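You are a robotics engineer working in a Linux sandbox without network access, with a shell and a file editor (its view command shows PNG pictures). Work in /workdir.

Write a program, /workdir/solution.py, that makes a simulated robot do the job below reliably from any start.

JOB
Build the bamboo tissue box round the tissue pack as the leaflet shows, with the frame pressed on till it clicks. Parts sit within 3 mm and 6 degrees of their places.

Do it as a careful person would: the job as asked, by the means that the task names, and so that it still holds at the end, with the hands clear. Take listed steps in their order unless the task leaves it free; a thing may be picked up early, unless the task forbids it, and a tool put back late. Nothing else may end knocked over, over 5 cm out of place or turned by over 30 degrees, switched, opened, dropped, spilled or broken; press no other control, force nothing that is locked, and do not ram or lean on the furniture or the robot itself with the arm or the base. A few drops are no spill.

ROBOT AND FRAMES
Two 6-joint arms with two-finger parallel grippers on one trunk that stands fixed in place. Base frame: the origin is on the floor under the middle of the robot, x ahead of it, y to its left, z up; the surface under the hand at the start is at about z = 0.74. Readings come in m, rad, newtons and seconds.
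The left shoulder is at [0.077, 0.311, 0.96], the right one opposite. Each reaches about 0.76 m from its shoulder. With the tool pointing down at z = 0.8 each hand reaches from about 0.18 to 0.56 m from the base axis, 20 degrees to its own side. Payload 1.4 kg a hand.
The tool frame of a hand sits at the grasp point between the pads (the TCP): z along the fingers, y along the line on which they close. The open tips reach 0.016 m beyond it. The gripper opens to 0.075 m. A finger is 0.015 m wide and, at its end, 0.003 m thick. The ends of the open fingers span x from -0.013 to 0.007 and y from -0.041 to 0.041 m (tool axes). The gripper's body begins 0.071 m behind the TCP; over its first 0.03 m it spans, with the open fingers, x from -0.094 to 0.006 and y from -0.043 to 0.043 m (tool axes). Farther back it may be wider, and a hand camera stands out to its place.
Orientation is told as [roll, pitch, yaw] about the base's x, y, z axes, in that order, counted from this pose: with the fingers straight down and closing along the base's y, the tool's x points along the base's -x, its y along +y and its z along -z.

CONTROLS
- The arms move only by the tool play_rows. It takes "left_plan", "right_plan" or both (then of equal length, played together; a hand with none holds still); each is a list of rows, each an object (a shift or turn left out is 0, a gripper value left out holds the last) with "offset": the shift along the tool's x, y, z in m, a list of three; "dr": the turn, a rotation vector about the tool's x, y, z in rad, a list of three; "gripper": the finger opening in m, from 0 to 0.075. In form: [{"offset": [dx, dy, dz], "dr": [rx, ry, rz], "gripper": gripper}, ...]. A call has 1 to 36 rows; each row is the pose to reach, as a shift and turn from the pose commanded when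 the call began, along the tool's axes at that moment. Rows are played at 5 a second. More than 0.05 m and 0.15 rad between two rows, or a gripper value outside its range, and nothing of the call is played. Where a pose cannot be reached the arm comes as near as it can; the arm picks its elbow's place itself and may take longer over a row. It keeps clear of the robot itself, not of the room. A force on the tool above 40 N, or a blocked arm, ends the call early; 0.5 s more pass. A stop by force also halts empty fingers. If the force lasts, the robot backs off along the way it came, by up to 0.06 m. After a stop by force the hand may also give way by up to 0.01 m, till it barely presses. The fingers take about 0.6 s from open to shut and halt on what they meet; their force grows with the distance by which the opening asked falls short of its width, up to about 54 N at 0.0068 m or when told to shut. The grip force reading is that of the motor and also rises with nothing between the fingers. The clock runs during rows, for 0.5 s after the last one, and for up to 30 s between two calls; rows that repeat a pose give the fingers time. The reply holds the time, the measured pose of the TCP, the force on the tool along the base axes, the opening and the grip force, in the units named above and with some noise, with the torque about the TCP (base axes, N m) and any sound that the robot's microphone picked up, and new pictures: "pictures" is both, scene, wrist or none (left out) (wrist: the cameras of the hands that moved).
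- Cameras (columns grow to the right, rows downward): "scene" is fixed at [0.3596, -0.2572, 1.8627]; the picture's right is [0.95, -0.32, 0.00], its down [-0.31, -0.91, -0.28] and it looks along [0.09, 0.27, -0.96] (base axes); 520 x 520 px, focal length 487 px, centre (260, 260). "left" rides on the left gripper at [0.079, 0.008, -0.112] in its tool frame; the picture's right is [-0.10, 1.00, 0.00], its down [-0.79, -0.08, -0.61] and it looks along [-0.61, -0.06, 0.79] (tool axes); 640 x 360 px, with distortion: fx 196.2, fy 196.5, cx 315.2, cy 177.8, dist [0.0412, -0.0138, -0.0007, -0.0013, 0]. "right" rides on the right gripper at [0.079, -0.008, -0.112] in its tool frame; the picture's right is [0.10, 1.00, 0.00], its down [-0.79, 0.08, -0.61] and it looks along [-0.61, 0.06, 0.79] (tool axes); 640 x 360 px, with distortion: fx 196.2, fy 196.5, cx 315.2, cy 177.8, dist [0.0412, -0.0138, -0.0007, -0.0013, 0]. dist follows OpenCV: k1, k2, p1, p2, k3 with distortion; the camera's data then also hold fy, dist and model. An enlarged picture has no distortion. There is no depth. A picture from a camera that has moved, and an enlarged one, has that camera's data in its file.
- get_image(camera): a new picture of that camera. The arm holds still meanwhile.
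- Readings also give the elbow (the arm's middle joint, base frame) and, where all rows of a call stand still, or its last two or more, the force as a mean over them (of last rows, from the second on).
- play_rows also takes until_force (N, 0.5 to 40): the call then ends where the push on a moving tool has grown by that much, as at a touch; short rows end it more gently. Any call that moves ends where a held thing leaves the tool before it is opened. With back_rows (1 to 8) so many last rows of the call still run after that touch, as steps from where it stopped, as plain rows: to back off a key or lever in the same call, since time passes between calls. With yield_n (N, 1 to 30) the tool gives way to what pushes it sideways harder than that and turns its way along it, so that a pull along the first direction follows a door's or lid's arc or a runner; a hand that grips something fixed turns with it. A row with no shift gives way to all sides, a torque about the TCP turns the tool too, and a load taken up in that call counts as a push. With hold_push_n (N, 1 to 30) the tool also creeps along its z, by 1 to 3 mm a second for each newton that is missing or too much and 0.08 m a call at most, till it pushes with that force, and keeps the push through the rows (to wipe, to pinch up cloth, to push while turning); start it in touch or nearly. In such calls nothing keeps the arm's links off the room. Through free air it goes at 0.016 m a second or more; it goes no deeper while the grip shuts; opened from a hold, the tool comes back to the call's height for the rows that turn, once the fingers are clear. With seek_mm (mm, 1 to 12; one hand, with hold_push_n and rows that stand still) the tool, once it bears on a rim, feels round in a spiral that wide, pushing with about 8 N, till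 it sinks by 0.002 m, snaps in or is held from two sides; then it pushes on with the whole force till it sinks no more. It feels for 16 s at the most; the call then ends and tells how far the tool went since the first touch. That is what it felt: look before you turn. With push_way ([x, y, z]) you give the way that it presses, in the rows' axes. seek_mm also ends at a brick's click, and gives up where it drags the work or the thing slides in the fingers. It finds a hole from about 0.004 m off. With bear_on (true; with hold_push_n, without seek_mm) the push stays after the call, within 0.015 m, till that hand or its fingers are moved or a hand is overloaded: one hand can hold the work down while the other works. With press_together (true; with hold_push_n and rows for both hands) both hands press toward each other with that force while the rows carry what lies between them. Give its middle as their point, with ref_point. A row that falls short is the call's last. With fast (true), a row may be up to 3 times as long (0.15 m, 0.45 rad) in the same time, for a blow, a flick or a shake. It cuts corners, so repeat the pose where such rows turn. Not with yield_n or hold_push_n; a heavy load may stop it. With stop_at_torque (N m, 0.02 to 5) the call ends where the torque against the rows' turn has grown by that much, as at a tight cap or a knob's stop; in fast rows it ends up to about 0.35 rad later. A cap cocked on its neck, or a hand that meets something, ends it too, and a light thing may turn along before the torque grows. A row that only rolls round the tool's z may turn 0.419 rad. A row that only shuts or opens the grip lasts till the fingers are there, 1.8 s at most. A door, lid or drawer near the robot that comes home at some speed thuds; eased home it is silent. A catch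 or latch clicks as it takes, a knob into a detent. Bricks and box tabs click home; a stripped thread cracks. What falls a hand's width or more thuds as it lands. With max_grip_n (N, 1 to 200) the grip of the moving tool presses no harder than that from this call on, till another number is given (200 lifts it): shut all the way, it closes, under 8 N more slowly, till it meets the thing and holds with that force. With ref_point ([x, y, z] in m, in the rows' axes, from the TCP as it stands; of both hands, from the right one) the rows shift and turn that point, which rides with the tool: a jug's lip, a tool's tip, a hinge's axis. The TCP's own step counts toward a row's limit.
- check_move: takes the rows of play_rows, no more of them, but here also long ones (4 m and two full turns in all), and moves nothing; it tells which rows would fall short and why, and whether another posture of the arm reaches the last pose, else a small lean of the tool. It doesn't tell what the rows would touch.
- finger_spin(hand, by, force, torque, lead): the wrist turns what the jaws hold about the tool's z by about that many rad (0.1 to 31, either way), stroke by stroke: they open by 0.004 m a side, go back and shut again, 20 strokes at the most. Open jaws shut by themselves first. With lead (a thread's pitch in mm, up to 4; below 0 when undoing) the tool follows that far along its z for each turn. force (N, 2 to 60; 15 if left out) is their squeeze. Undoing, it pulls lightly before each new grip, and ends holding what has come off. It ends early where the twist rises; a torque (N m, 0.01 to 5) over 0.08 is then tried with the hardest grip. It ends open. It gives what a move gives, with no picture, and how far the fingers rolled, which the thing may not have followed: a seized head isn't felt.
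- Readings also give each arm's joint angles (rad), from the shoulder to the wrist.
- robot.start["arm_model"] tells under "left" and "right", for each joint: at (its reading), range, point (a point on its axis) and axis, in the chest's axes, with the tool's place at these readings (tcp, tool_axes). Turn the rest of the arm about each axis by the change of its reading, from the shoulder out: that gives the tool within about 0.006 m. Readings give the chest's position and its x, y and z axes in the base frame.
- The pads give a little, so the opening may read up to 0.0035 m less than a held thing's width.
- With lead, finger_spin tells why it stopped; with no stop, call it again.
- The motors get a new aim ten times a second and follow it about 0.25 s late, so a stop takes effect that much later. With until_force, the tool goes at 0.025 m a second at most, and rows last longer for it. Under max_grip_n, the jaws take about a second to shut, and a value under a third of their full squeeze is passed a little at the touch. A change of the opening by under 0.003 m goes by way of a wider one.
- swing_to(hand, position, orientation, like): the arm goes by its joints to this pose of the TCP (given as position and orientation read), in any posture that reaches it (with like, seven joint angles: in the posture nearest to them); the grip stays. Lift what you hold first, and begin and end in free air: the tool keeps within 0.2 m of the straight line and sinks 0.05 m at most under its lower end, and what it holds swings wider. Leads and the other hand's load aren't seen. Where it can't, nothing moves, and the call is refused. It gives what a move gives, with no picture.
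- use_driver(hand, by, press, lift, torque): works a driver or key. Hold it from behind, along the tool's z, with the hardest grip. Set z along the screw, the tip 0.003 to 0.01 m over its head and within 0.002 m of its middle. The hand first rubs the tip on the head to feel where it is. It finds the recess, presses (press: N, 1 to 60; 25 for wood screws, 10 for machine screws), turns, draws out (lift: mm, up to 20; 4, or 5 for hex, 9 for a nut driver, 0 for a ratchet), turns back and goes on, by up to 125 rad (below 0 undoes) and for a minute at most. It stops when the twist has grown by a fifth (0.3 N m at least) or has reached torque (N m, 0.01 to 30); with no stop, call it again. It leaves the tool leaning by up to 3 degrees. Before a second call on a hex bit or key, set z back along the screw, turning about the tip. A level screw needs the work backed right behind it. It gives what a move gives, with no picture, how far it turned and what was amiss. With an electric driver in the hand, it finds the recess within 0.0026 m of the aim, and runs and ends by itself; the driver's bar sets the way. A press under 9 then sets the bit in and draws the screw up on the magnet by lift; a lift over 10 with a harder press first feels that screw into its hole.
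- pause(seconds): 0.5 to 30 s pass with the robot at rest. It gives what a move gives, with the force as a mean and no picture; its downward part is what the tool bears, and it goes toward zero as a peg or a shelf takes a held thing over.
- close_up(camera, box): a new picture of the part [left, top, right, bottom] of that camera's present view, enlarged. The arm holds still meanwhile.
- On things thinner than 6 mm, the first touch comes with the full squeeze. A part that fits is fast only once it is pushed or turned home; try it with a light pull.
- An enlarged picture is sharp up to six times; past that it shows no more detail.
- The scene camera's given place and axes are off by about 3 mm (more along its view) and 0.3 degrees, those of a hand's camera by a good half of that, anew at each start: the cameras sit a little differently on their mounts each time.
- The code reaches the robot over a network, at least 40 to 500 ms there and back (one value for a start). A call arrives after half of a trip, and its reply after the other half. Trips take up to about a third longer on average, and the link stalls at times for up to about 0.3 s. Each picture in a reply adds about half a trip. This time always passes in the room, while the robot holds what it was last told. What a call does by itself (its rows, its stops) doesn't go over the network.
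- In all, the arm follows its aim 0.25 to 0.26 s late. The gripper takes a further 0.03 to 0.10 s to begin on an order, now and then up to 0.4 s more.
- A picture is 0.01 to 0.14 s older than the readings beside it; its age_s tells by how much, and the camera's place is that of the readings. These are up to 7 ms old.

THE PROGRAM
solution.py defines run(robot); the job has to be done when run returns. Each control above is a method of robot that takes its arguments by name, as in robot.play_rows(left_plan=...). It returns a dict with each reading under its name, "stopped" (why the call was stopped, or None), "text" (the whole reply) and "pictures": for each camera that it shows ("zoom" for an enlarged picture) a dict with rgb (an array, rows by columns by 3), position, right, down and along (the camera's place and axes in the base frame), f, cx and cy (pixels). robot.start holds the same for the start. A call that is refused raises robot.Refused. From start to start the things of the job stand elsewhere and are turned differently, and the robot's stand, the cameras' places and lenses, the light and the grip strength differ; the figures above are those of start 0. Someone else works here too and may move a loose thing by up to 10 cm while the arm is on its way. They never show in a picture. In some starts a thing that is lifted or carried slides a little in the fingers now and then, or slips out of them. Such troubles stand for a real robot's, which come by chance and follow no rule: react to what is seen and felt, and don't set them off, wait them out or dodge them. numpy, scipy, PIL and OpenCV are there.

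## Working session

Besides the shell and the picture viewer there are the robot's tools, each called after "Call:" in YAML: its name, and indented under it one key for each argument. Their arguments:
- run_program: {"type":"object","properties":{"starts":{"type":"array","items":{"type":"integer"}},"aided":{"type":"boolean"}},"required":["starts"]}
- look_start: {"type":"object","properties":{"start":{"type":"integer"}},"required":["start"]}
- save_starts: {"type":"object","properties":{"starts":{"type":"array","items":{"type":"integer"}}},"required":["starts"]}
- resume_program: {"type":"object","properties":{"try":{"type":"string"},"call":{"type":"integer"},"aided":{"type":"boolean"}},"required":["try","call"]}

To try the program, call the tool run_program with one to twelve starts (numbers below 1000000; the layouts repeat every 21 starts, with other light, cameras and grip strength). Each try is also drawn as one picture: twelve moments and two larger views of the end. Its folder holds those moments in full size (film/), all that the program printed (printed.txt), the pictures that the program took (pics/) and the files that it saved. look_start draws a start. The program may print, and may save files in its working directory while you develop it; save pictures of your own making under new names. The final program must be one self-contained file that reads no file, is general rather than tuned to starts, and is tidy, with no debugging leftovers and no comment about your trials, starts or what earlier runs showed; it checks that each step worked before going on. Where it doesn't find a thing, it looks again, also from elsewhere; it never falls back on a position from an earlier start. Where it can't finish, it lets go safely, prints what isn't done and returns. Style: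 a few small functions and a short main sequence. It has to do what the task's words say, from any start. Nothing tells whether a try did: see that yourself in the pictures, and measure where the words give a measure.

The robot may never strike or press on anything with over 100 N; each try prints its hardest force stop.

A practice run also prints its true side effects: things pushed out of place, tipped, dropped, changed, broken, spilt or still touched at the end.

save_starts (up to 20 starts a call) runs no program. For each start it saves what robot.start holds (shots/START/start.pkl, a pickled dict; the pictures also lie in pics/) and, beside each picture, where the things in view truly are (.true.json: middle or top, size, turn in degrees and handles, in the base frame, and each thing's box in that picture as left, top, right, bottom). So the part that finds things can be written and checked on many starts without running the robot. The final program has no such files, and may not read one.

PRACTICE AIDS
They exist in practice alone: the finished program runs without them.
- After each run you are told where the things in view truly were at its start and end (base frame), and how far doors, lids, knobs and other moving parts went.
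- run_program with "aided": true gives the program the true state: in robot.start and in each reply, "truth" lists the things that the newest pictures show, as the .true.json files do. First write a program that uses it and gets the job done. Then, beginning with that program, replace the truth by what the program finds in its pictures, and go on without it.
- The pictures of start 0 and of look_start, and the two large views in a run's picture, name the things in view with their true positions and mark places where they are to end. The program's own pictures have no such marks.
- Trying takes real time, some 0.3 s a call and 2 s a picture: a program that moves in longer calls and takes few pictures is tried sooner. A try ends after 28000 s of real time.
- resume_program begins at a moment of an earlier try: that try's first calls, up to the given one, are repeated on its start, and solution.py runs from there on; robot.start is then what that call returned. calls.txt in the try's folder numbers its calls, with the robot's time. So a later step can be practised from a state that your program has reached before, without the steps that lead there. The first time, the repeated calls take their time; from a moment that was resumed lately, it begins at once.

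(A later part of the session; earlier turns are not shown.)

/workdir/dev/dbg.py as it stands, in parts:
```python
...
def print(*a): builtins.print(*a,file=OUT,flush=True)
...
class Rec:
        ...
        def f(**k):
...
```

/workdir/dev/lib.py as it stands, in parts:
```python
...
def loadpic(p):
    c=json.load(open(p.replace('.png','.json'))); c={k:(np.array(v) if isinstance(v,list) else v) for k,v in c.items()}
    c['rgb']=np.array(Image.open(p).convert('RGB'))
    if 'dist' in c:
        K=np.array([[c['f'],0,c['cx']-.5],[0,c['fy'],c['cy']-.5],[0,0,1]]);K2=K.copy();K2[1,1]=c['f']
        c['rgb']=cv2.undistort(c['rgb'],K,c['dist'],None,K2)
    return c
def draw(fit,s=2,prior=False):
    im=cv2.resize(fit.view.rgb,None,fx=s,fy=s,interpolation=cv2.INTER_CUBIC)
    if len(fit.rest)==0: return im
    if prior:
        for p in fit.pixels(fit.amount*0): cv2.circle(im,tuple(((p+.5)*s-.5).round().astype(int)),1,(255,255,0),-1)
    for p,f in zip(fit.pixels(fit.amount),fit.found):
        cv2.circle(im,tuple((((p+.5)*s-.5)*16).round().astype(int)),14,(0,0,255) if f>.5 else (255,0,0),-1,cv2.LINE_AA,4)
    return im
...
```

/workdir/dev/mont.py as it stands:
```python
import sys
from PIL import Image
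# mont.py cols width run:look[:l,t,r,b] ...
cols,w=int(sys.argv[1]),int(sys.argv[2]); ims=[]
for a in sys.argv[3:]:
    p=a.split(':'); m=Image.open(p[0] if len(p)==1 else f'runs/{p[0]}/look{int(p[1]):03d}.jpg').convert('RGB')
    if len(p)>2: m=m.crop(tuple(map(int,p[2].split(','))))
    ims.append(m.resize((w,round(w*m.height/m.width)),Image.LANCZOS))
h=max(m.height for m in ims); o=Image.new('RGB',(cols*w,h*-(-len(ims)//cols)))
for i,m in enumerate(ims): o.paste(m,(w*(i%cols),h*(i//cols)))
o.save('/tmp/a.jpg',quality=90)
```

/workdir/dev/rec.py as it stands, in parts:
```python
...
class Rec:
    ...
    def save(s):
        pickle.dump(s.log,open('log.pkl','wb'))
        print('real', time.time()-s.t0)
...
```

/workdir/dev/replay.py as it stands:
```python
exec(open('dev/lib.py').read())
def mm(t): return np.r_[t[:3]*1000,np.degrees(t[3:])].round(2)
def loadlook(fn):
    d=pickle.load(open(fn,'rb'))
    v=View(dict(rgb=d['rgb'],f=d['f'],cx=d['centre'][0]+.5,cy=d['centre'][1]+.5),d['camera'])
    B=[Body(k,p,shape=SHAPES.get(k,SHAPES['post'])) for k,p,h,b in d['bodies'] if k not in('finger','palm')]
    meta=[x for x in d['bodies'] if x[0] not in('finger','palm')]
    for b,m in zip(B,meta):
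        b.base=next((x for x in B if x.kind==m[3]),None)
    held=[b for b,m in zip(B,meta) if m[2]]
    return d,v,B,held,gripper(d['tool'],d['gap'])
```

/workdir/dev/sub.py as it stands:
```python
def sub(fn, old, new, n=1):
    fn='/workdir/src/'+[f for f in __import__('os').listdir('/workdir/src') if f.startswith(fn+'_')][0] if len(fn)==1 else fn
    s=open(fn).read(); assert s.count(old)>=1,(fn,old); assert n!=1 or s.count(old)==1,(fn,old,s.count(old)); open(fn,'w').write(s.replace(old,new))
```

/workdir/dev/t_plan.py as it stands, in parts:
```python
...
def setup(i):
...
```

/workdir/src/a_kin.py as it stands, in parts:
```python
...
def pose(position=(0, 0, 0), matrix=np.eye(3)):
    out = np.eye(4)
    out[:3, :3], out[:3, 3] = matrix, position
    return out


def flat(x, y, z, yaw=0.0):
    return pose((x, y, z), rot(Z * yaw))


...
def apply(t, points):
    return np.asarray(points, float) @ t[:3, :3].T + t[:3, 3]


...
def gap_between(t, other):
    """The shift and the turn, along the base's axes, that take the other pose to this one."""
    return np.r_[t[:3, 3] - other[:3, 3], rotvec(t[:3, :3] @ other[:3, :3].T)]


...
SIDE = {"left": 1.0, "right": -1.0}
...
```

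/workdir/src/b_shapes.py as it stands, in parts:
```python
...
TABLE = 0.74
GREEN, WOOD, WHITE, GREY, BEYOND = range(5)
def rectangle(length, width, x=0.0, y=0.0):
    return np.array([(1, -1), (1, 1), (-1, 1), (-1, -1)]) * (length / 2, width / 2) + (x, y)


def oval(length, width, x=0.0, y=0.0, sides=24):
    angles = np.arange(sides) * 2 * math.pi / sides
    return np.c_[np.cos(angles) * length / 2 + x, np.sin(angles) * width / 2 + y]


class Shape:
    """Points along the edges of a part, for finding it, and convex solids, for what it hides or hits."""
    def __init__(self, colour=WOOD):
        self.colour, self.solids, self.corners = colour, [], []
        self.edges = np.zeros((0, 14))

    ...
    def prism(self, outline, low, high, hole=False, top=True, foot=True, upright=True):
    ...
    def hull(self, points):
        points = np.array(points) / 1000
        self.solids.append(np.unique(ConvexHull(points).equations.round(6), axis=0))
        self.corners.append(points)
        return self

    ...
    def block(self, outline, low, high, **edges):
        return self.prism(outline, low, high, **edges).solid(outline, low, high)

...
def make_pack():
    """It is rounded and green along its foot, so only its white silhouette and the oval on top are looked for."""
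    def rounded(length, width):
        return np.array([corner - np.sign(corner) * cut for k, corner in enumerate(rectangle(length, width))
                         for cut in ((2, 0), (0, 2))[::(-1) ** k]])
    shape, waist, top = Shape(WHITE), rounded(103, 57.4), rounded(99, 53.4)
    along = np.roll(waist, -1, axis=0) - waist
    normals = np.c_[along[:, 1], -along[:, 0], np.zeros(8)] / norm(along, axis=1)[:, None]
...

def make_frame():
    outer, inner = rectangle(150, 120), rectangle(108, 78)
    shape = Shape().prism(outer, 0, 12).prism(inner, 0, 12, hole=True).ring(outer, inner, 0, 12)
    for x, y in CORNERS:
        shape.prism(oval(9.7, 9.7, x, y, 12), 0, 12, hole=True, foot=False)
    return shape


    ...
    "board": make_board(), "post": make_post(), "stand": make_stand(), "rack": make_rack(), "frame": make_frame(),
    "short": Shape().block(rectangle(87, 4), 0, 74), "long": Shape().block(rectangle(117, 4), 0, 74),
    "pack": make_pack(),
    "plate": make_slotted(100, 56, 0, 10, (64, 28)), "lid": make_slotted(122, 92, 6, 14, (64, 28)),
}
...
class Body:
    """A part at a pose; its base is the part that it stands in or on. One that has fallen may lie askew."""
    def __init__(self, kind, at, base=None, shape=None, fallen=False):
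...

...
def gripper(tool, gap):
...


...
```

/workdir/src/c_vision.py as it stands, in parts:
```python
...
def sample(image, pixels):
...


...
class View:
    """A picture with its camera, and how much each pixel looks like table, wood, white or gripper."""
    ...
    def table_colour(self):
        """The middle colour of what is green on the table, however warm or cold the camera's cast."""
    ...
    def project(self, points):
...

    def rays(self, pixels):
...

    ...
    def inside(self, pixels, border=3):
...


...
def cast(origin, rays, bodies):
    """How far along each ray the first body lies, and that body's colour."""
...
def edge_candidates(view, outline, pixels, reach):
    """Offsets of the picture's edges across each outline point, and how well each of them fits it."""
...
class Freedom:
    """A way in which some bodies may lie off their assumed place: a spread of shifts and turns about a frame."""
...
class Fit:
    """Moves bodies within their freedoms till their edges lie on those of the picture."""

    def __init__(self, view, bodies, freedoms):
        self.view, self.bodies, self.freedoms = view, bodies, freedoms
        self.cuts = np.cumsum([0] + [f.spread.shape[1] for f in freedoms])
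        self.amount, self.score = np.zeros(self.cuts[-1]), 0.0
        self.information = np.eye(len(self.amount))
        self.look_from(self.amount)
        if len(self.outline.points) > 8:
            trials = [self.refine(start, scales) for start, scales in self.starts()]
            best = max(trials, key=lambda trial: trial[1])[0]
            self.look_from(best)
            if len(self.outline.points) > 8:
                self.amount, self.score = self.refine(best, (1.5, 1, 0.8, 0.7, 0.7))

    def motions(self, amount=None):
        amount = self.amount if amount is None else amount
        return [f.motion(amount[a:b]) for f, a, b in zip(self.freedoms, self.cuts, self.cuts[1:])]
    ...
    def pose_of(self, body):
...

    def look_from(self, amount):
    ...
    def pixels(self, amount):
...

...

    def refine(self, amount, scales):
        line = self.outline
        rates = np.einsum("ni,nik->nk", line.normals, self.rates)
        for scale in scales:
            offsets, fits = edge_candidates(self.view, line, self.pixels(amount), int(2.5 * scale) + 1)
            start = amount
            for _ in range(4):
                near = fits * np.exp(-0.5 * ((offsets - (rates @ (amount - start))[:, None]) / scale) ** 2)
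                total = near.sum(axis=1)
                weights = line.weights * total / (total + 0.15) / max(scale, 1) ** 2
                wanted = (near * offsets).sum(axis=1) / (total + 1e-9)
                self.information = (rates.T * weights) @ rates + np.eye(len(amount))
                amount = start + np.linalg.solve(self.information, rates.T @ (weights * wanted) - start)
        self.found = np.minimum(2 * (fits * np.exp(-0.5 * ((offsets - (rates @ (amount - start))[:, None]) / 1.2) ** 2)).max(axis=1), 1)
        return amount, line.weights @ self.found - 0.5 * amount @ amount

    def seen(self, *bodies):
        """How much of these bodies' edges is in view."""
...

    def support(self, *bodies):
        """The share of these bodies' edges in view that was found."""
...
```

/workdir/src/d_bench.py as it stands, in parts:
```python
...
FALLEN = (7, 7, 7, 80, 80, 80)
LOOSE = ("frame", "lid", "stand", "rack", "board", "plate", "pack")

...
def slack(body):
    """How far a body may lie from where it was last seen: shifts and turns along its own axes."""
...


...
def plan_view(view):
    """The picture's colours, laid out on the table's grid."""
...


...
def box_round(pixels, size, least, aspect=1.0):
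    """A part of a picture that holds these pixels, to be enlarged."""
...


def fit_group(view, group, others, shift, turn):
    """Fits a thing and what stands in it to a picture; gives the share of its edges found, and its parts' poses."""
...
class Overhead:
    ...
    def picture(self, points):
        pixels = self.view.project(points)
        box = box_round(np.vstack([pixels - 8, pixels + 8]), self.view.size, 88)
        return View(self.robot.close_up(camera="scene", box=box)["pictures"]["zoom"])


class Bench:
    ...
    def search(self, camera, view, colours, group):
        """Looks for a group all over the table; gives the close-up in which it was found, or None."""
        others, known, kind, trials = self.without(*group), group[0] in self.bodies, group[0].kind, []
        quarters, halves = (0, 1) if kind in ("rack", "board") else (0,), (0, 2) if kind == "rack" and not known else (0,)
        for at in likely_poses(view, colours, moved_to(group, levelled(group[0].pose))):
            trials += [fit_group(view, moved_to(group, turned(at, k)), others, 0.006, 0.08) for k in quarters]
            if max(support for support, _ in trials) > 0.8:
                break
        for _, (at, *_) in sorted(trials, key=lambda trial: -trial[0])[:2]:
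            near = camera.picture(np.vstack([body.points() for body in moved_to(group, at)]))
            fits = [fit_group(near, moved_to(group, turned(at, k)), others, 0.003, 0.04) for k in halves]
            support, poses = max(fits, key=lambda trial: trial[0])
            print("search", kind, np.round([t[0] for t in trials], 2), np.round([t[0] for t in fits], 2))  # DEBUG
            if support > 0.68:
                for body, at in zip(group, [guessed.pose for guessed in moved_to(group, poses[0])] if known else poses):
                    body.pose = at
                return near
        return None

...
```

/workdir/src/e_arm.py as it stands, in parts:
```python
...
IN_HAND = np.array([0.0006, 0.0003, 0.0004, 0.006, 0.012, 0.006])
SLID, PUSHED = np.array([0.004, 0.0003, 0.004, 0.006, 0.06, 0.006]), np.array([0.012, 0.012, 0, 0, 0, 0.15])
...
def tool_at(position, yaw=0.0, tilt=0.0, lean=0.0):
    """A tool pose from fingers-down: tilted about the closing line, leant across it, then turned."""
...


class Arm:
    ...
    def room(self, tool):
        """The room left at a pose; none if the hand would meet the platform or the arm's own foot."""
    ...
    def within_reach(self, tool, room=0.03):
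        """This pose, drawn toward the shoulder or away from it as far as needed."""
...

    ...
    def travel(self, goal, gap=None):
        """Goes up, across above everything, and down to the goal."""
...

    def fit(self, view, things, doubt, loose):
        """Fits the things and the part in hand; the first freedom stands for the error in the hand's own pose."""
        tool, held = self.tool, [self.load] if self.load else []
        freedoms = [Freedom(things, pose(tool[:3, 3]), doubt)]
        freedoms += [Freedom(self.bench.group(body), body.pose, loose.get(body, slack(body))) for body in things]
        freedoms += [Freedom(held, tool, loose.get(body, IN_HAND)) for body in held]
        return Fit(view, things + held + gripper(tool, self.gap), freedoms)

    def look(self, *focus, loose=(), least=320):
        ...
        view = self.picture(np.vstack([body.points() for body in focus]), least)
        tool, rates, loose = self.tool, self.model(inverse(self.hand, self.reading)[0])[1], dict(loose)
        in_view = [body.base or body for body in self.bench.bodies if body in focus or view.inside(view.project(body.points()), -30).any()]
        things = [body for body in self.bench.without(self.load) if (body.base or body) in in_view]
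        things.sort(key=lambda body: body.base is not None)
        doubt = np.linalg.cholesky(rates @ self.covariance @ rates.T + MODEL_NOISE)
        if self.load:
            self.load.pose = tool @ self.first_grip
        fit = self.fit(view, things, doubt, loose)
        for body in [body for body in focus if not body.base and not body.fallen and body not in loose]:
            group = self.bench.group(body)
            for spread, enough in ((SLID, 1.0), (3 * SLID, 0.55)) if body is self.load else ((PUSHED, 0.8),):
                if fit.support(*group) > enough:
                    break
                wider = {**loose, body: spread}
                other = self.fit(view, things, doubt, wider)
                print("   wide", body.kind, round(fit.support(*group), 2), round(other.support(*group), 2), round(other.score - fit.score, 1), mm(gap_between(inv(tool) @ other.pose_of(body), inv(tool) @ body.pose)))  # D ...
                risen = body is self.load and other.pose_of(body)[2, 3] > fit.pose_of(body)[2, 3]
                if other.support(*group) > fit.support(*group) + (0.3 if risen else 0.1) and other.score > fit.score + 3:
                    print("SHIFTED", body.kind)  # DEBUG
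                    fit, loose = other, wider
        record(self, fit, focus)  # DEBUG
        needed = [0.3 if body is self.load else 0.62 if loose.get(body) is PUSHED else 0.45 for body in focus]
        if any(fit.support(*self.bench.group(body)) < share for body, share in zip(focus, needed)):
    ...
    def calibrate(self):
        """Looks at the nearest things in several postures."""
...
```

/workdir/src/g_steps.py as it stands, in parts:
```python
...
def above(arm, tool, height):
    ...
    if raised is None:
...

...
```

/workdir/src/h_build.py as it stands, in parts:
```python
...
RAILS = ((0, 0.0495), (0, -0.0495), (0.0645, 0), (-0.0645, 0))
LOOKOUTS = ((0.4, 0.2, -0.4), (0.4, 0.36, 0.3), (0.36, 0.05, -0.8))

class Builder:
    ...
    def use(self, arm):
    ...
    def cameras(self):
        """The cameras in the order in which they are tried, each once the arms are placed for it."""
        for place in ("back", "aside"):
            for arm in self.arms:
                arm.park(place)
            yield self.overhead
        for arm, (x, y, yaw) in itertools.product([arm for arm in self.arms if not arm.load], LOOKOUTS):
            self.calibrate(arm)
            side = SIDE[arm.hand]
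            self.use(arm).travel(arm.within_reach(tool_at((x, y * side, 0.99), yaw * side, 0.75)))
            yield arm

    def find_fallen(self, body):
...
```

View /tmp/a.jpg

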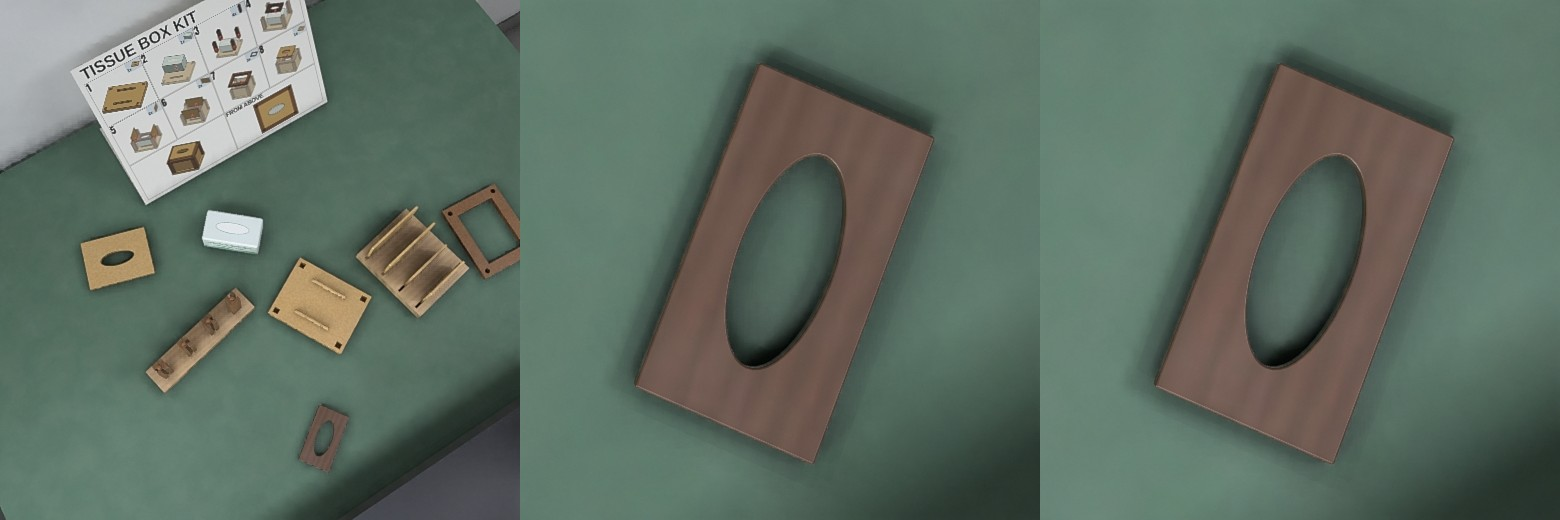

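```bash
cd /workdir; export OMP_NUM_THREADS=1 OPENBLAS_NUM_THREADS=1; mkdir -p dev/keep; cp runs/030_start120/pics/0{07_scene,14_zoom,20_zoom}.* dev/keep/; cat > /tmp/t.py <<'E'
exec(open('dev/replay.py').read())
ims=[]
for n in(14,20):
    v=View(loadpic(f'dev/keep/0{n}_zoom.png')); g=[Body('plate',flat(.278,.019,TABLE,math.radians(-54)))]
    middle = pose(g[0].pose[:3, 3])
    scale = Freedom(g, middle, np.r_[0.006 * (middle - v.camera)[:3, 3], 0, 0, 0][:, None])
    fit=Fit(v,g,[scale,Freedom(g,middle,(.003,.003,0,0,0,.04))]); print(fit.support(*g),fit.amount,v.table_colour())
    ims+=[draw(fit,1.5)]
ims[1]=cv2.resize((v.colours[...,[1,0,2]]*255).astype(np.uint8),ims[0].shape[:2])
Image.fromarray(np.hstack(ims)).save('/tmp/a.jpg')
E
python3 /tmp/t.py; grep -h '^search' runs/0{25,26,30}*/out.txt | python3 -c "
import sys,re,collections
R=collections.defaultdict(list)
for l in sys.stdin:
    k=l.split()[1]; a,b=[[float(x) for x in g.split()] for g in re.findall(r'\[([^\]]*)\]',l)]
    if max(a)>.75: R[k].append(max(b))
for k in R: print(k,len(R[k]),sorted(R[k])[:24])"
```

```text
0.6592147577157982 [ 0.35   0.089 -0.55  -0.204] [ 92.661 118.722 105.547]
0.6009360152416308 [ 0.502  0.086 -0.542 -0.172] [ 95.061 121.33  107.995]
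frame 38 [0.87, 0.89, 0.89, 0.9, 0.91, 0.91, 0.92, 0.92, 0.93, 0.93, 0.93, 0.95, 0.96, 0.96, 0.96, 0.97, 0.97, 0.98, 0.98, 0.98, 0.98, 0.98, 0.98, 0.98]
lid 37 [0.74, 0.76, 0.79, 0.83, 0.84, 0.86, 0.89, 0.9, 0.9, 0.9, 0.9, 0.9, 0.9, 0.91, 0.91, 0.91, 0.91, 0.91, 0.91, 0.92, 0.92, 0.92, 0.92, 0.93]
stand 36 [0.85, 0.87, 0.9, 0.9, 0.9, 0.91, 0.91, 0.91, 0.91, 0.91, 0.91, 0.91, 0.92, 0.92, 0.92, 0.92, 0.92, 0.92, 0.92, 0.92, 0.93, 0.93, 0.93, 0.93]
rack 42 [0.91, 0.94, 0.94, 0.95, 0.95, 0.95, 0.96, 0.97, 0.97, 0.97, 0.97, 0.97, 0.97, 0.97, 0.98, 0.98, 0.98, 0.98, 0.98, 0.98, 0.98, 0.98, 0.98, 0.98]
board 42 [0.3, 0.3, 0.62, 0.62, 0.81, 0.82, 0.83, 0.85, 0.86, 0.86, 0.87, 0.89, 0.89, 0.89, 0.9, 0.9, 0.9, 0.91, 0.92, 0.92, 0.92, 0.92, 0.92, 0.92]
plate 44 [0.59, 0.59, 0.6, 0.6, 0.65, 0.66, 0.66, 0.66, 0.76, 0.85, 0.87, 0.9, 0.91, 0.91, 0.94, 0.95, 0.95, 0.95, 0.96, 0.96, 0.96, 0.97, 0.97, 0.97]
pack 25 [0.84, 0.92, 0.95, 0.95, 0.96, 0.97, 0.97, 0.97, 0.97, 0.97, 0.97, 0.98, 0.98, 0.98, 0.98, 0.98, 0.98, 0.98, 0.98, 0.98, 0.98, 0.98, 0.98, 0.98]
```

View /tmp/a.jpg

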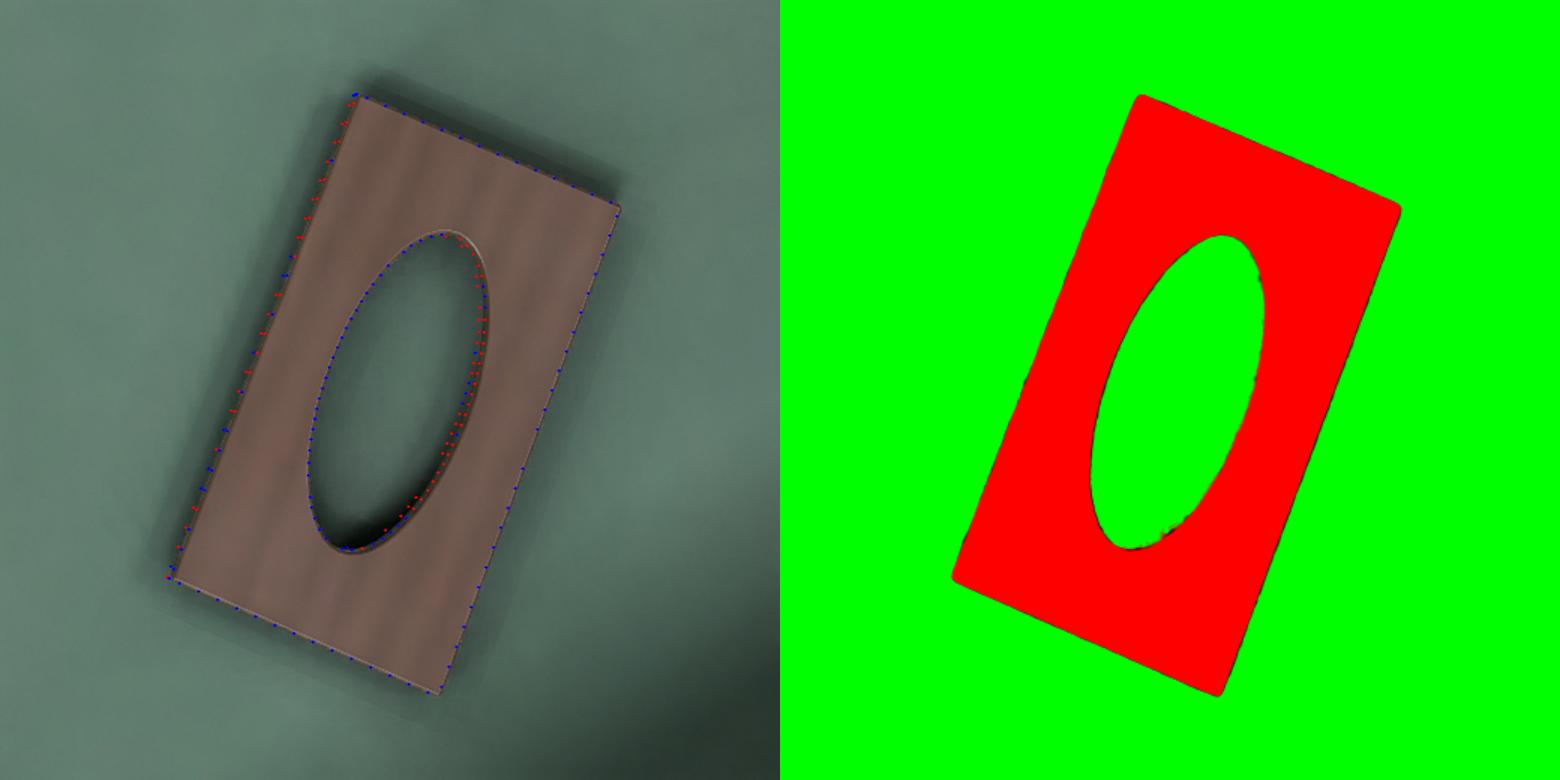

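```bash
cd /workdir; export OMP_NUM_THREADS=1 OPENBLAS_NUM_THREADS=1; cat > /tmp/t.py <<'E'
exec(open('dev/replay.py').read())
import re
def small(c,k):
    c=dict(c); n=round(520*k); k=n/520; c['rgb']=cv2.resize(c['rgb'],(n,n),interpolation=cv2.INTER_AREA)
    for a in('f','cx','cy'): c[a]*=k
    return c
R={}
for run_ in sorted(glob.glob('runs/030*')):
    if not os.path.isdir(run_+'/pics'): continue
    sc=View(loadpic(sorted(glob.glob(run_+'/pics/*_scene.png'))[1])); col=plan_view(sc)
    for kind,fn in zip(LOOSE,sorted(glob.glob(run_+'/pics/*_zoom.png'))):
        if kind not in('plate','lid','board','frame','pack'): continue
        c=loadpic(fn); v=View(c); ray=v.rays(np.array([[260.,260]]))[0]; e=v.camera[:3,3]; d=(TABLE+.01+.02*(kind=='pack')-e[2])/ray[2]; p=e+ray*d
        s,(at,)=max((fit_group(sc,[Body(kind,flat(*p[:2],TABLE,y))],[],.006,.08) for y in np.arange(0,3.14,.2)),key=lambda t:t[0])
        px=d/v.f; out=[fit_group(View(small(c,min(1,px/t))),[Body(kind,at)],[],.003,.04)[0] for t in(1e-6,.00042,.0005,.0006)]
        R.setdefault(kind,[]).append((px*1000,s,*out))
for k in R: print(k); print(np.array(R[k]).T.round(2))
E
python3 /tmp/t.py; grep -n 'close_up' runs/030_start120/calls.txt | sed -n 15,32p | cut -c1-120; ls runs/030_start120/pics/*.png | sed -n 20,40p | xargs -n1 basename | tr '\n' ' '
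```

```text
frame
[[0.44 0.45 0.45 0.45 0.42 0.49 0.52 0.42 0.41 0.42 0.45 0.48]
 [0.95 0.97 0.95 0.95 0.96 0.95 0.94 0.96 0.43 0.97 0.93 0.95]
 [0.99 0.91 0.9  0.99 0.99 0.99 0.89 0.97 0.4  0.96 0.93 0.92]
 [0.99 0.91 0.9  0.99 0.99 0.99 0.89 0.97 0.4  0.96 0.93 0.92]
 [0.94 0.89 0.9  0.94 0.99 0.99 0.89 0.94 0.39 0.87 0.94 0.92]
 [0.94 0.89 0.91 0.94 0.99 0.99 0.88 0.94 0.37 0.84 0.94 0.92]]
lid
[[0.4  0.38 0.41 0.41 0.42 0.49 0.55 0.36 0.33 0.4  0.47 0.47]
 [0.95 0.96 0.96 0.95 0.97 0.92 0.85 0.94 0.95 0.94 0.94 0.96]
 [0.91 0.92 0.92 0.94 0.91 0.97 0.98 0.9  0.83 0.94 0.94 0.9 ]
 [0.91 0.92 0.9  0.94 0.91 0.97 0.98 0.91 0.89 0.94 0.94 0.9 ]
 [0.93 0.93 0.81 0.95 0.76 0.96 0.98 0.94 0.94 0.94 0.95 0.83]
 [0.93 0.9  0.86 0.84 0.79 0.98 0.98 0.96 0.95 0.86 0.89 0.89]]
board
[[0.43 0.39 0.41 0.43 0.42 0.45 0.51 0.42 0.42 0.44 0.46 0.46]
 [0.88 0.93 0.92 0.94 0.92 0.91 0.92 0.92 0.98 0.94 0.89 0.88]
 [0.98 0.97 0.86 0.98 0.96 0.99 0.9  0.86 0.95 0.98 0.89 0.97]
 [0.98 0.98 0.85 0.98 0.96 0.99 0.9  0.85 0.95 0.98 0.89 0.97]
 [0.98 0.98 0.91 0.84 0.95 0.95 0.9  0.96 0.92 0.98 0.91 0.96]
 [0.98 0.98 0.97 0.84 0.87 0.86 0.97 0.98 0.95 0.98 0.94 0.98]]
plate
[[0.41 0.37 0.42 0.44 0.42 0.46 0.55 0.34 0.29 0.4  0.51 0.45]
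 [0.95 0.96 0.95 0.94 0.95 0.94 0.9  0.96 0.97 0.95 0.93 0.95]
 [0.98 0.85 0.96 0.95 0.98 0.98 0.97 0.98 0.66 0.97 0.98 0.96]
 [0.98 0.89 0.96 0.95 0.98 0.98 0.97 0.98 0.81 0.97 0.98 0.96]
 [0.98 0.92 0.94 0.95 0.98 0.97 0.97 0.98 0.88 0.97 0.98 0.96]
 [0.96 0.95 0.93 0.96 0.98 0.98 0.98 0.98 0.95 0.97 0.98 0.95]]
pack
[[0.39 0.38 0.42 0.42 0.41 0.47 0.48 0.33 0.32 0.38 0.46 0.45]
 [0.9  0.7  0.8  0.74 0.79 0.71 0.74 0.93 0.89 0.86 0.87 0.67]
 [0.98 0.95 0.97 0.95 0.98 0.98 0.97 0.98 0.98 0.98 0.98 0.98]
 [0.98 0.95 0.97 0.95 0.98 0.98 0.97 0.98 0.98 0.98 0.98 0.98]
 [0.98 0.95 0.97 0.95 0.98 0.98 0.97 0.98 0.98 0.98 0.98 0.98]
 [0.98 0.95 0.97 0.95 0.98 0.97 0.97 0.98 0.98 0.97 0.98 0.98]]
34:34 63.5 s close_up
37:37 72.4 s close_up
40:40 80.8 s close_up
43:43 85.7 s close_up
46:46 91.4 s close_up
50:50 105.4 s close_up
52:52 107.2 s close_up
55:55 114.7 s close_up
58:58 121.8 s close_up
61:61 129.8 s close_up
64:64 138.4 s close_up
67:67 146.8 s close_up
69:69 149.1 s close_up
72:72 153.7 s close_up
75:75 159.3 s close_up
77:77 161.6 s close_up
80:80 170.9 s close_up
84:84 179.8 s close_up
042_zoom.png 046_zoom.png 050_zoom.png 054_zoom.png 058_zoom.png 064_zoom.png 066_zoom.png 070_zoom.png 074_zoom.png 078_zoom.png 082_zoom.png 086_zoom.png 088_zoom.png 092_zoom.png 095_zoom.png 097_zoom.png 100_scene.png 101_zoom.png 105_scene.png 106_zoom.png 109_zoom.png 
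```

```bash
cd /workdir; P=runs/030_start120/pics; python3 dev/mont.py 3 530 $P/0{42,46,50,82,86,95}_zoom.png
```

```text
(no output)
```

View /tmp/a.jpg

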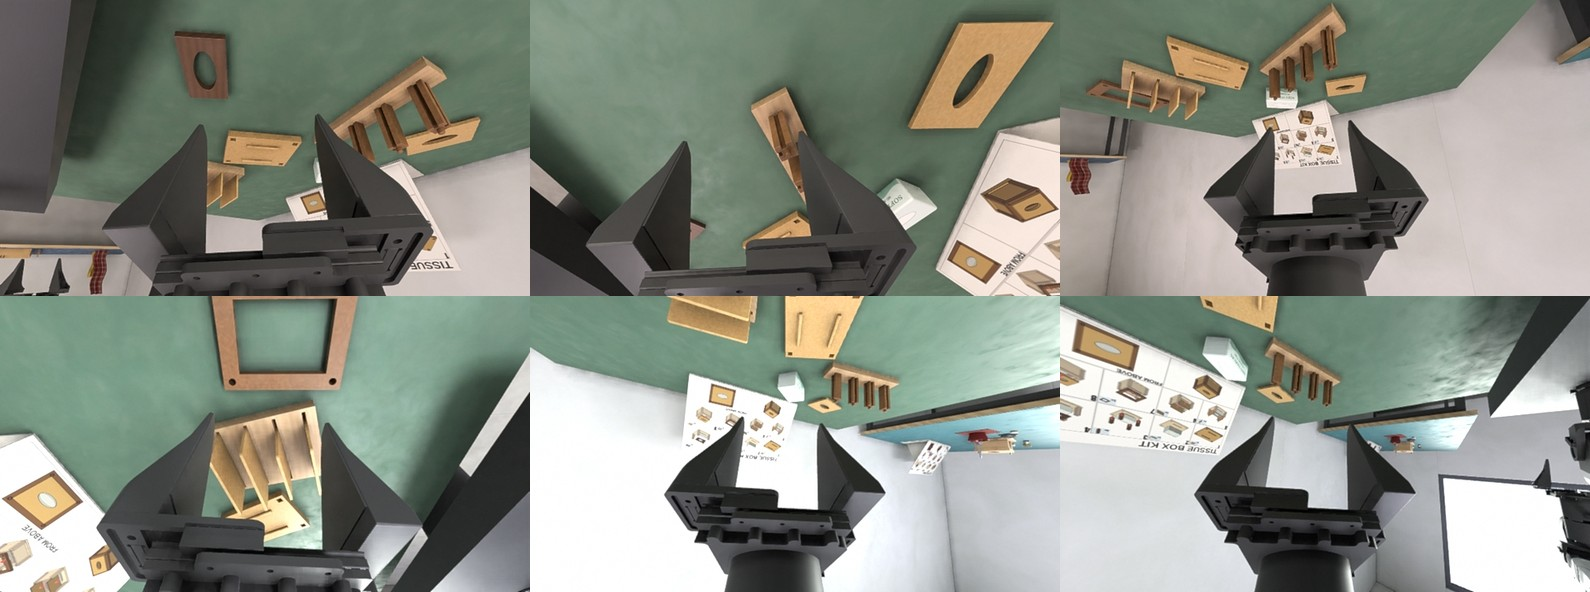

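```bash
cd /workdir; export OMP_NUM_THREADS=1 OPENBLAS_NUM_THREADS=1; cat dev/t_plan.py | head -20; cat > /tmp/t.py <<'E'
__name__='x'
exec(open('dev/t_plan.py').read())
bench,*rest=setup(0); arms=[a for r in rest for a in (r if isinstance(r,list) else getattr(r,'arms',[]))][:2]
xs,ys=np.arange(.2,.86,.05),np.arange(-.55,.56,.05); P=np.array([(x,y,TABLE) for x in xs for y in ys])
def cover(L):
    tot=np.zeros(len(P),int)
    for arm in arms:
        s=SIDE[arm.hand]
        for x,y,yaw,tilt in L:
            t=arm.within_reach(tool_at((x,y*s,1.0),yaw*s,tilt)); print(t[:3,3],round(arm.room(t),2))
            v=View.__new__(View); v.camera=t@arm.mount; v.f=196; v.centre=np.array([320,180.]); v.size=np.array([640,360])
            ok=np.ones(len(P),bool)
            for d in(X,-X,Y,-Y):
                Q=P+d*.035; ok&=v.inside(v.project(Q))&(cast(v.camera[:3,3],Q-v.camera[:3,3],gripper(t,.075))[0]>1)&(norm(Q-v.camera[:3,3],axis=1)<.6)
            tot+=ok
    print(tot.reshape(len(xs),-1))
cover(((0.28,0.22,0,-0.1),(0.42,0.22,0,0.05),(0.54,0.22,0,0.35)))
E
python3 /tmp/t.py
```

```text
exec(open('dev/lib.py').read())
class R: start=pickle.load(open('shots/0/start.pkl','rb'))
def setup(i):
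    b=Bench(); T=truebodies(truth(i),180)
    for k in LOOSE:
        t=[x for x in T if x.kind==k]
        if not t and k=='rack':
            L=[x for x in T if x.kind in('short','long')]; c=np.mean([x.pose[:3,3] for x in L],0); t=[Body('rack',flat(c[0],c[1],TABLE,yaw_of(L[0].pose)))]
        g=as_packed(k,t[0].pose); b.bodies+=g
        for x in g[1:]:
            m=min((y for y in T if y.kind==x.kind),key=lambda y:np.linalg.norm(y.pose[:2,3]-x.pose[:2,3]))
            assert np.linalg.norm(m.pose[:2,3]-x.pose[:2,3])<.003
            x.pose=pose(x.pose[:3,3],m.pose[:3,:3])
    return b,[Arm(R,b,h) for h in SIDE]
def desc(m): 
    if m is None: return 'NONE'
    return f'{m.arm.hand[0].upper()}{m.cost:.2f}'
if __name__=='__main__':
  for i in map(int,sys.argv[1:]):
    t=time.time(); b,arms=setup(i); P=Planner(b,arms); s=f'{i:2d} '
[0.28 0.22 1.  ] 0.06
[0.42 0.22 1.  ] 0.04
[0.54 0.22 1.  ] 0.05
[ 0.28 -0.22  1.  ] 0.06
[ 0.42 -0.22  1.  ] 0.04
[ 0.54 -0.22  1.  ] 0.05
[[0 0 0 1 1 1 1 2 2 2 2 2 2 2 2 2 1 1 1 1 0 0 0]
 [1 1 1 1 1 1 1 1 2 2 2 2 2 2 2 1 1 1 1 1 1 1 1]
 [1 1 1 1 1 1 1 1 2 2 2 2 2 2 2 1 1 1 1 1 1 1 1]
 [1 1 1 1 1 1 1 2 3 4 4 4 4 4 3 2 1 1 1 1 1 1 1]
 [2 2 2 2 1 2 2 3 4 4 3 4 3 4 4 3 2 2 1 2 2 2 2]
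 [2 2 2 1 1 1 2 2 3 3 3 2 3 3 3 2 2 1 1 1 2 2 2]
 [2 2 1 1 1 1 2 2 3 2 2 2 2 2 3 2 2 1 1 1 1 2 2]
 [1 1 1 1 1 1 2 3 5 4 4 4 4 4 5 3 2 1 1 1 1 1 1]
 [2 2 2 2 1 1 2 3 3 3 3 4 3 3 3 3 2 1 1 2 2 2 2]
 [1 2 2 1 1 1 2 2 3 2 2 2 2 2 3 2 2 1 1 1 2 2 1]
 [1 1 1 1 1 1 2 2 2 2 2 2 2 2 3 2 2 1 1 1 1 1 1]
 [1 1 1 1 1 2 2 2 2 3 2 2 2 3 2 2 2 2 1 1 1 1 1]
 [0 1 1 1 1 1 1 1 1 1 2 2 2 1 1 1 1 1 1 1 1 1 0]
 [0 0 0 1 0 1 1 1 1 1 0 0 0 1 1 1 1 1 0 1 0 0 0]]
```

```bash
cd /workdir; export OMP_NUM_THREADS=1 OPENBLAS_NUM_THREADS=1; python3 - <<'E'
exec(open('dev/sub.py').read())
sub('h','LOOKOUTS = ((0.4, 0.2, -0.4), (0.4, 0.36, 0.3), (0.36, 0.05, -0.8))','LOOKOUTS = ((0.28, -0.05), (0.42, 0.1), (0.54, 0.4))')
sub('h','''        for arm, (x, y, yaw) in itertools.product([arm for arm in self.arms if not arm.load], LOOKOUTS):
            self.calibrate(arm)
            side = SIDE[arm.hand]
            self.use(arm).travel(arm.within_reach(tool_at((x, y * side, 0.99), yaw * side, 0.75)))
            yield arm
''','''        for arm, (x, tilt) in itertools.product([arm for arm in self.arms if not arm.load], LOOKOUTS):
            self.calibrate(arm)
            self.use(arm).travel(above(arm, tool_at((x, 0.22 * SIDE[arm.hand], TABLE), tilt=tilt), 0.24))
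            yield arm
''')
sub('d','''        pixels = self.view.project(points)
        box = box_round(np.vstack([pixels - 8, pixels + 8]), self.view.size, 88)
''','''        pixels = self.view.project(points)
        box = box_round(np.vstack([pixels - 8, pixels + 8]), self.view.size, max(88, 0.2 * self.view.f))
''')
sub('d','for _, (at, *_) in sorted(trials, key=lambda trial: -trial[0])[:2]:','for rough, (at, *_) in sorted(trials, key=lambda trial: -trial[0])[:2]:')
sub('d','            if support > 0.68:','            if support + max(0, rough - 0.8) > 0.68:')
sub('b','''def oval(length''','''def chamfered(length, width, cut):
    return np.array([corner - np.sign(corner) * step for k, corner in enumerate(rectangle(length, width))
                     for step in ((cut, 0), (0, cut))[::(-1) ** k]])


def oval(length''')
sub('b','''    def rounded(length, width):
        return np.array([corner - np.sign(corner) * cut for k, corner in enumerate(rectangle(length, width))
                         for cut in ((2, 0), (0, 2))[::(-1) ** k]])
    shape, waist, top = Shape(WHITE), rounded(103, 57.4), rounded(99, 53.4)
''','''    shape, waist, top = Shape(WHITE), chamfered(103, 57.4, 2), chamfered(99, 53.4, 2)
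''')
sub('b','''def make_frame():''','''def make_panel(length):
    """Drawn flat and stood up. Seen edge-on, only the short edges at its corners place it, so they count threefold."""
    shape, outline = Shape(), chamfered(length, 74, 1.5) + (0, 37)
    for whole in (True, False, False):
        shape.prism(outline, -2, 2, top=whole, foot=whole)
    shape.edges = shape.edges[:, [0, 2, 1, 3, 5, 4, 6, 8, 7, 9, 11, 10, 12, 13]]
    return shape.hull([(x, y, z) for x, z in outline for y in (-2, 2)])


def make_frame():''')
sub('b','''    "short": Shape().block(rectangle(87, 4), 0, 74), "long": Shape().block(rectangle(117, 4), 0, 74),
    "pack": make_pack(),
''','''    "short": make_panel(87), "long": make_panel(117), "pack": make_pack(),
''')
sub('c','''    def __init__(self, view, bodies, freedoms):
        self.view, self.bodies, self.freedoms''','''    def __init__(self, view, bodies, freedoms, focus=()):
        self.view, self.bodies, self.freedoms''')
sub('c','''            best = max(trials, key=lambda trial: trial[1])[0]
            self.look_from(best)
''','''            best = max(trials, key=lambda trial: trial[1])[0]
            for freedom, first, last in zip(freedoms, self.cuts, self.cuts[1:]):
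                if len(freedom.bodies) == 1 and freedom.bodies[0] in focus:
                    trials += [self.refine(start, (2, 1.5, 1)) for start in self.leaps(best, slice(first, last))]
                    best = max(trials, key=lambda trial: trial[1])[0]
            self.look_from(best)
''')
sub('c','''    def refine(self, amount, scales):''','''    def leaps(self, amount, own, reach=45):
        """Guesses at one freedom that put the most points on edges, even on edges too far off to pull them."""
        line, random = self.outline, np.random.default_rng(0)
        rates = np.einsum("ni,nik->nk", line.normals, self.rates[..., own])
        points, vague = np.flatnonzero(rates.any(axis=1)), np.abs(rates).max(axis=0) > 2
        fits = np.minimum(2 * edge_candidates(self.view, line, self.pixels(amount), reach)[1], 1)
        fits = cv2.dilate(fits, np.ones((1, 3))) + cv2.dilate(fits, np.ones((1, 5)))
        guesses = np.tile(amount, (6000, 1))
        guesses[:, own] = np.where(vague, 1.5 * random.normal(size=(6000, len(vague))), amount[own])
        steps = np.clip(((guesses - amount)[:, own] @ rates[points].T).round().astype(int), -reach, reach)
        order = np.argsort((guesses ** 2).sum(axis=1) - fits[points, steps + reach] @ line.weights[points])
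        return guesses[order[[0, 1, 3, 8]]] if vague.any() else []

    def refine(self, amount, scales):''')
sub('e','''    def fit(self, view, things, doubt, loose):''','''    def fit(self, view, things, focus, doubt, loose):''')
sub('e','''gripper(tool, self.gap), freedoms)''','''gripper(tool, self.gap), freedoms, [body for body in focus if body.kind in PANELS])''')
sub('e','fit = self.fit(view, things, doubt, loose)','fit = self.fit(view, things, focus, doubt, loose)')
sub('e','other = self.fit(view, things, doubt, wider)','other = self.fit(view, things, focus, doubt, wider)')
sub('d','LOOSE = (','PANELS = ("short", "long")\nLOOSE = (')
E
cat > dev/t_panel.py <<'E'
exec(open('dev/replay.py').read())
import re
def cases(pats):
    for run_ in sorted(r for p in pats for r in glob.glob(p)):
        L=open(run_+'/out.txt').read().split('\n')
        for i,l in enumerate(L):
            if l.startswith('  look') and re.search(r'\| (long|short)',l) and os.path.exists(f'{run_}/{l[2:9]}.pkl'):
                nx=[x for x in L[i+1:i+9] if x.startswith(('   down','SEATED','  look','   at'))]
                good=len(nx)>1 and nx[0].startswith('   down 70') and nx[1].startswith('   down -2') and float(nx[1].split()[3])<4
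                yield run_,int(l[6:9]),'seated' if nx and nx[0].startswith('SEATED') else 'good' if good else ''
def load(run_,n):
    d,v,B,held,G=loadlook(f'{run_}/look{n:03d}.pkl')
    p=held[0] if held else min([b for b in B if b.kind in PANELS],key=lambda b:abs((inv(d['tool'])@b.pose)[1,3])+.05*abs(b.pose[:3,0]@d['tool'][:3,1]))
    return d,v,B,held,G,p
def one(d,v,B,held,G,p,spread):
    T=[b for b in B if b not in held]
    return Fit(v,B+G,[Freedom(T,d['tool'],np.array([.0003]*3+[.001]*3)),Freedom([p],d['tool'] if held else p.pose,spread)],[p])
ASKEW=np.array([.002,.0005,.003,.02,.05,.005])
if __name__=='__main__':
  for run_,n,tag in cases(sys.argv[1:]):
    if tag=='seated': continue
    d,v,B,held,G,p=A=load(run_,n)
    F=[one(*A,s) for s in((IN_HAND,SLID) if held else (slack(p),ASKEW))]
    sg=np.sign((inv(p.pose)@d['camera'])[0,3])
    e=[mm(gap_between(inv(p.pose)@f.pose_of(p),np.eye(4)))[[0,2,4]]*(sg,1,sg) for f in F]
    print(run_[5:],n,'H' if held else 'R',tag or '-',*[f'{f.support(p):.2f}' for f in F],f'{F[0].seen(p):.0f} {F[1].score-F[0].score:.1f}',*np.r_[e[0],e[1]].round(1),flush=True)
E
(python3 dev/t_panel.py 'runs/030*' > /tmp/o1.txt & python3 dev/t_panel.py 'runs/026*' > /tmp/o2.txt; wait); wc -l /tmp/o[12].txt; grep -E 'start(112|117)' /tmp/o1.txt | awk '$2>60 && $2<96'
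```

```text
  273 /tmp/o1.txt
  213 /tmp/o2.txt
  486 total
030_start112 65 R - 0.84 0.84 61 0.4 -0.5 0.0 -0.0 -0.3 0.2 -0.1
030_start112 66 H - 0.82 0.82 41 0.5 0.2 0.1 -0.4 0.2 0.2 -0.5
030_start112 67 H - 0.91 0.91 44 0.8 -1.0 0.1 0.3 0.6 0.3 -0.7
030_start112 68 H good 0.88 0.88 43 0.4 0.1 0.1 -0.3 0.2 0.5 -0.3
030_start112 71 R - 0.85 0.85 61 0.5 -0.4 0.0 -0.0 0.0 0.1 -0.4
030_start112 72 H - 0.81 0.82 42 1.1 0.3 0.1 -0.6 0.3 -0.6 -0.7
030_start112 73 H - 0.84 0.85 43 0.3 0.1 0.0 -0.3 0.1 -0.2 -0.4
030_start112 74 H good 0.86 0.86 45 -1.1 0.1 0.0 -0.3 -2.0 0.2 1.1
030_start112 77 R - 0.90 0.90 71 -0.4 -0.3 0.0 -0.0 -1.0 -0.5 0.4
030_start112 78 H - 0.90 0.89 44 -0.0 0.2 -0.0 -0.2 0.0 -2.2 -0.4
030_start112 79 H - 0.94 0.94 42 0.3 0.2 0.0 -0.3 0.3 0.9 -0.3
030_start112 80 H good 0.93 0.93 42 0.3 0.1 0.0 -0.3 0.2 0.7 -0.3
030_start112 83 R - 0.83 0.83 33 1.4 2.0 -0.0 0.0 0.9 -1.9 0.9
030_start112 84 H - 0.72 0.75 16 -0.2 0.0 -0.0 -0.0 -0.4 -0.2 0.8
030_start112 85 H - 0.81 0.77 15 -0.6 0.2 0.1 0.1 -0.3 0.1 0.8
030_start112 86 H - 0.82 0.82 18 0.2 -0.1 -0.1 -0.1 -0.1 0.3 -0.1
030_start112 89 R - 0.82 0.85 64 2.3 -1.4 -0.0 -0.0 0.4 1.1 -2.8
030_start112 90 H - 0.64 0.92 45 12.5 0.2 0.0 -0.1 5.9 3.5 -7.5
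030_start112 91 H - 0.68 0.80 48 6.9 -0.1 0.1 -0.2 1.9 1.6 -3.6
030_start112 92 H - 0.63 0.78 48 8.9 0.1 0.0 0.0 3.5 1.8 -4.7
030_start112 93 H - 0.14 0.18 34 2.7 1.6 -0.0 -0.8 2.6 -0.8 -2.3
030_start112 94 H - 0.61 0.69 55 8.6 -0.4 -0.1 0.1 0.3 0.4 2.3
030_start112 95 H - 0.64 0.72 49 6.7 -0.2 -0.0 -0.1 1.3 -0.2 1.7
030_start117 61 H - 0.91 0.89 41 2.0 -1.0 0.2 -0.4 -1.2 -0.9 -0.6
030_start117 62 H good 0.80 0.89 41 5.6 -1.5 0.0 1.1 -1.4 0.3 -0.1
030_start117 65 R - 0.75 0.78 56 0.6 -0.1 0.0 -0.0 -0.6 0.8 1.6
030_start117 66 H - 0.72 0.75 33 0.9 -0.3 -0.0 -0.0 -1.7 -0.3 -0.1
030_start117 67 H - 0.78 0.79 36 0.4 0.1 -0.0 0.0 -1.5 -1.7 1.4
030_start117 68 H - 0.78 0.79 33 0.1 -0.2 -0.0 0.1 -1.8 0.0 1.4
030_start117 72 R - 0.75 0.77 67 1.8 -1.5 0.0 -0.0 -1.8 0.5 1.3
030_start117 73 H - 0.71 0.85 43 8.3 0.3 0.1 -0.8 -3.8 0.7 -0.2
030_start117 74 H - 0.72 0.86 43 9.0 1.3 -0.1 0.1 -4.1 0.5 -0.0
030_start117 75 H - 0.62 0.64 49 3.5 0.9 0.2 -0.8 5.4 6.4 -1.9
030_start117 76 H - 0.77 0.86 43 4.5 0.4 -0.0 -0.1 0.8 -1.5 -2.9
030_start117 77 H - 0.66 0.73 45 3.3 -0.9 0.0 0.4 3.6 -1.5 -4.0
030_start117 78 H - 0.63 0.66 47 2.2 0.2 0.1 -0.7 0.7 1.4 -2.0
030_start117 79 H - 0.79 0.81 47 2.5 -1.2 0.0 0.8 -1.0 0.6 -1.2
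030_start117 80 H - 0.63 0.67 47 3.1 0.4 -0.0 0.2 1.0 1.3 -2.4
030_start117 81 H - 0.82 0.86 42 2.9 0.4 -0.1 0.1 3.3 -1.5 -4.2
030_start117 82 H - 0.60 0.67 46 3.4 -0.8 0.0 0.0 3.3 -0.2 -3.9
030_start117 83 H - 0.61 0.66 47 2.7 0.3 -0.0 -0.1 0.8 0.7 -2.6
030_start117 84 H - 0.79 0.80 42 0.7 0.1 0.0 -0.3 0.0 -1.1 -0.4
030_start117 85 H - 0.65 0.71 45 3.6 0.2 0.0 -0.5 0.3 -1.3 -1.9
030_start117 86 H - 0.67 0.73 47 3.3 0.5 -0.0 -0.4 0.8 -1.5 -2.8
030_start117 87 H - 0.62 0.66 46 3.8 -0.4 0.1 -0.5 1.3 -1.5 -3.0
030_start117 88 H - 0.63 0.66 47 2.1 0.0 -0.0 -0.1 -5.2 -1.2 1.4
030_start117 89 H - 0.74 0.78 47 2.9 -0.1 -0.0 0.1 -0.0 -0.4 -1.0
030_start117 90 H - 0.58 0.66 47 3.9 0.0 -0.0 -0.1 -5.0 -0.2 1.3
030_start117 91 H - 0.81 0.88 43 6.3 1.1 0.1 -1.5 1.4 -1.4 -3.1
030_start117 92 H - 0.63 0.67 47 2.1 0.4 -0.0 -0.3 0.8 -0.0 -2.7
030_start117 93 H - 0.62 0.69 47 4.2 0.3 -0.1 0.2 0.9 0.8 -2.5
030_start117 94 H - 0.67 0.72 42 2.4 -0.4 -0.0 0.0 4.1 -3.6 -3.6
030_start117 95 H - 0.73 0.77 43 2.4 0.4 -0.0 -0.3 0.4 -1.5 -1.3
```

```bash
cd /workdir; export OMP_NUM_THREADS=1 OPENBLAS_NUM_THREADS=1; cat > dev/v_strip.py <<'E'
__name__='x'
exec(open('dev/t_panel.py').read())
# the panel's rim unrolled: beyond near foot | end face | top | beyond far end
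def strip(v,p,cam):
    sg=np.sign((inv(p.pose)@cam)[0,3]); h=p.shape.corners[0][:,0].max()
    cols=[]
    for y in np.linspace(-.006,.006,24):
        a,b,c=v.project(apply(p.pose,[(sg*h,y,0),(sg*h,y,.074),(-sg*h,y,.074)]))
        u=(a-b)/norm(a-b); w=(c-b)/norm(c-b)
        pts=np.vstack([np.linspace(a+25*u,a,50),np.linspace(a,b,80),np.linspace(b,b+35*w,70),np.linspace(c-20*w,c+20*w,80)])
        cols.append(pts)
    pts=np.array(cols); im=(sample(v.rgb,pts)*v.inside(pts,0)[...,None]).astype(np.uint8).transpose(1,0,2).copy()
    for r in(50,130,240): im[r,:4]=(255,0,0)
    im[200]=0; im[:,-1]=255
    return im
rows=[]
C=[c for c in cases(sys.argv[2:]) if c[2]==sys.argv[1] or sys.argv[1]=='all' and c[2]!='seated']
for run_,n,tag in C[:192]:
    d,v,B,held,G,p=load(run_,n); im=strip(v,p,d['camera']); lab=np.zeros((20,24,3),np.uint8); cv2.putText(lab,run_[-3:].strip('t'),(0,8),0,.3,(255,255,255)); cv2.putText(lab,str(n),(0,18),0,.3,(255,255,0) if held else (0,255,255)); rows.append(np.vstack([lab,im]))
while len(rows)%64: rows.append(rows[0]*0)
Image.fromarray(np.vstack([np.hstack(rows[i:i+64]) for i in range(0,len(rows),64)])).save('/tmp/a.png')
E
python3 dev/v_strip.py all 'runs/030_start11[2-9]'
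```

```text
(no output)
```

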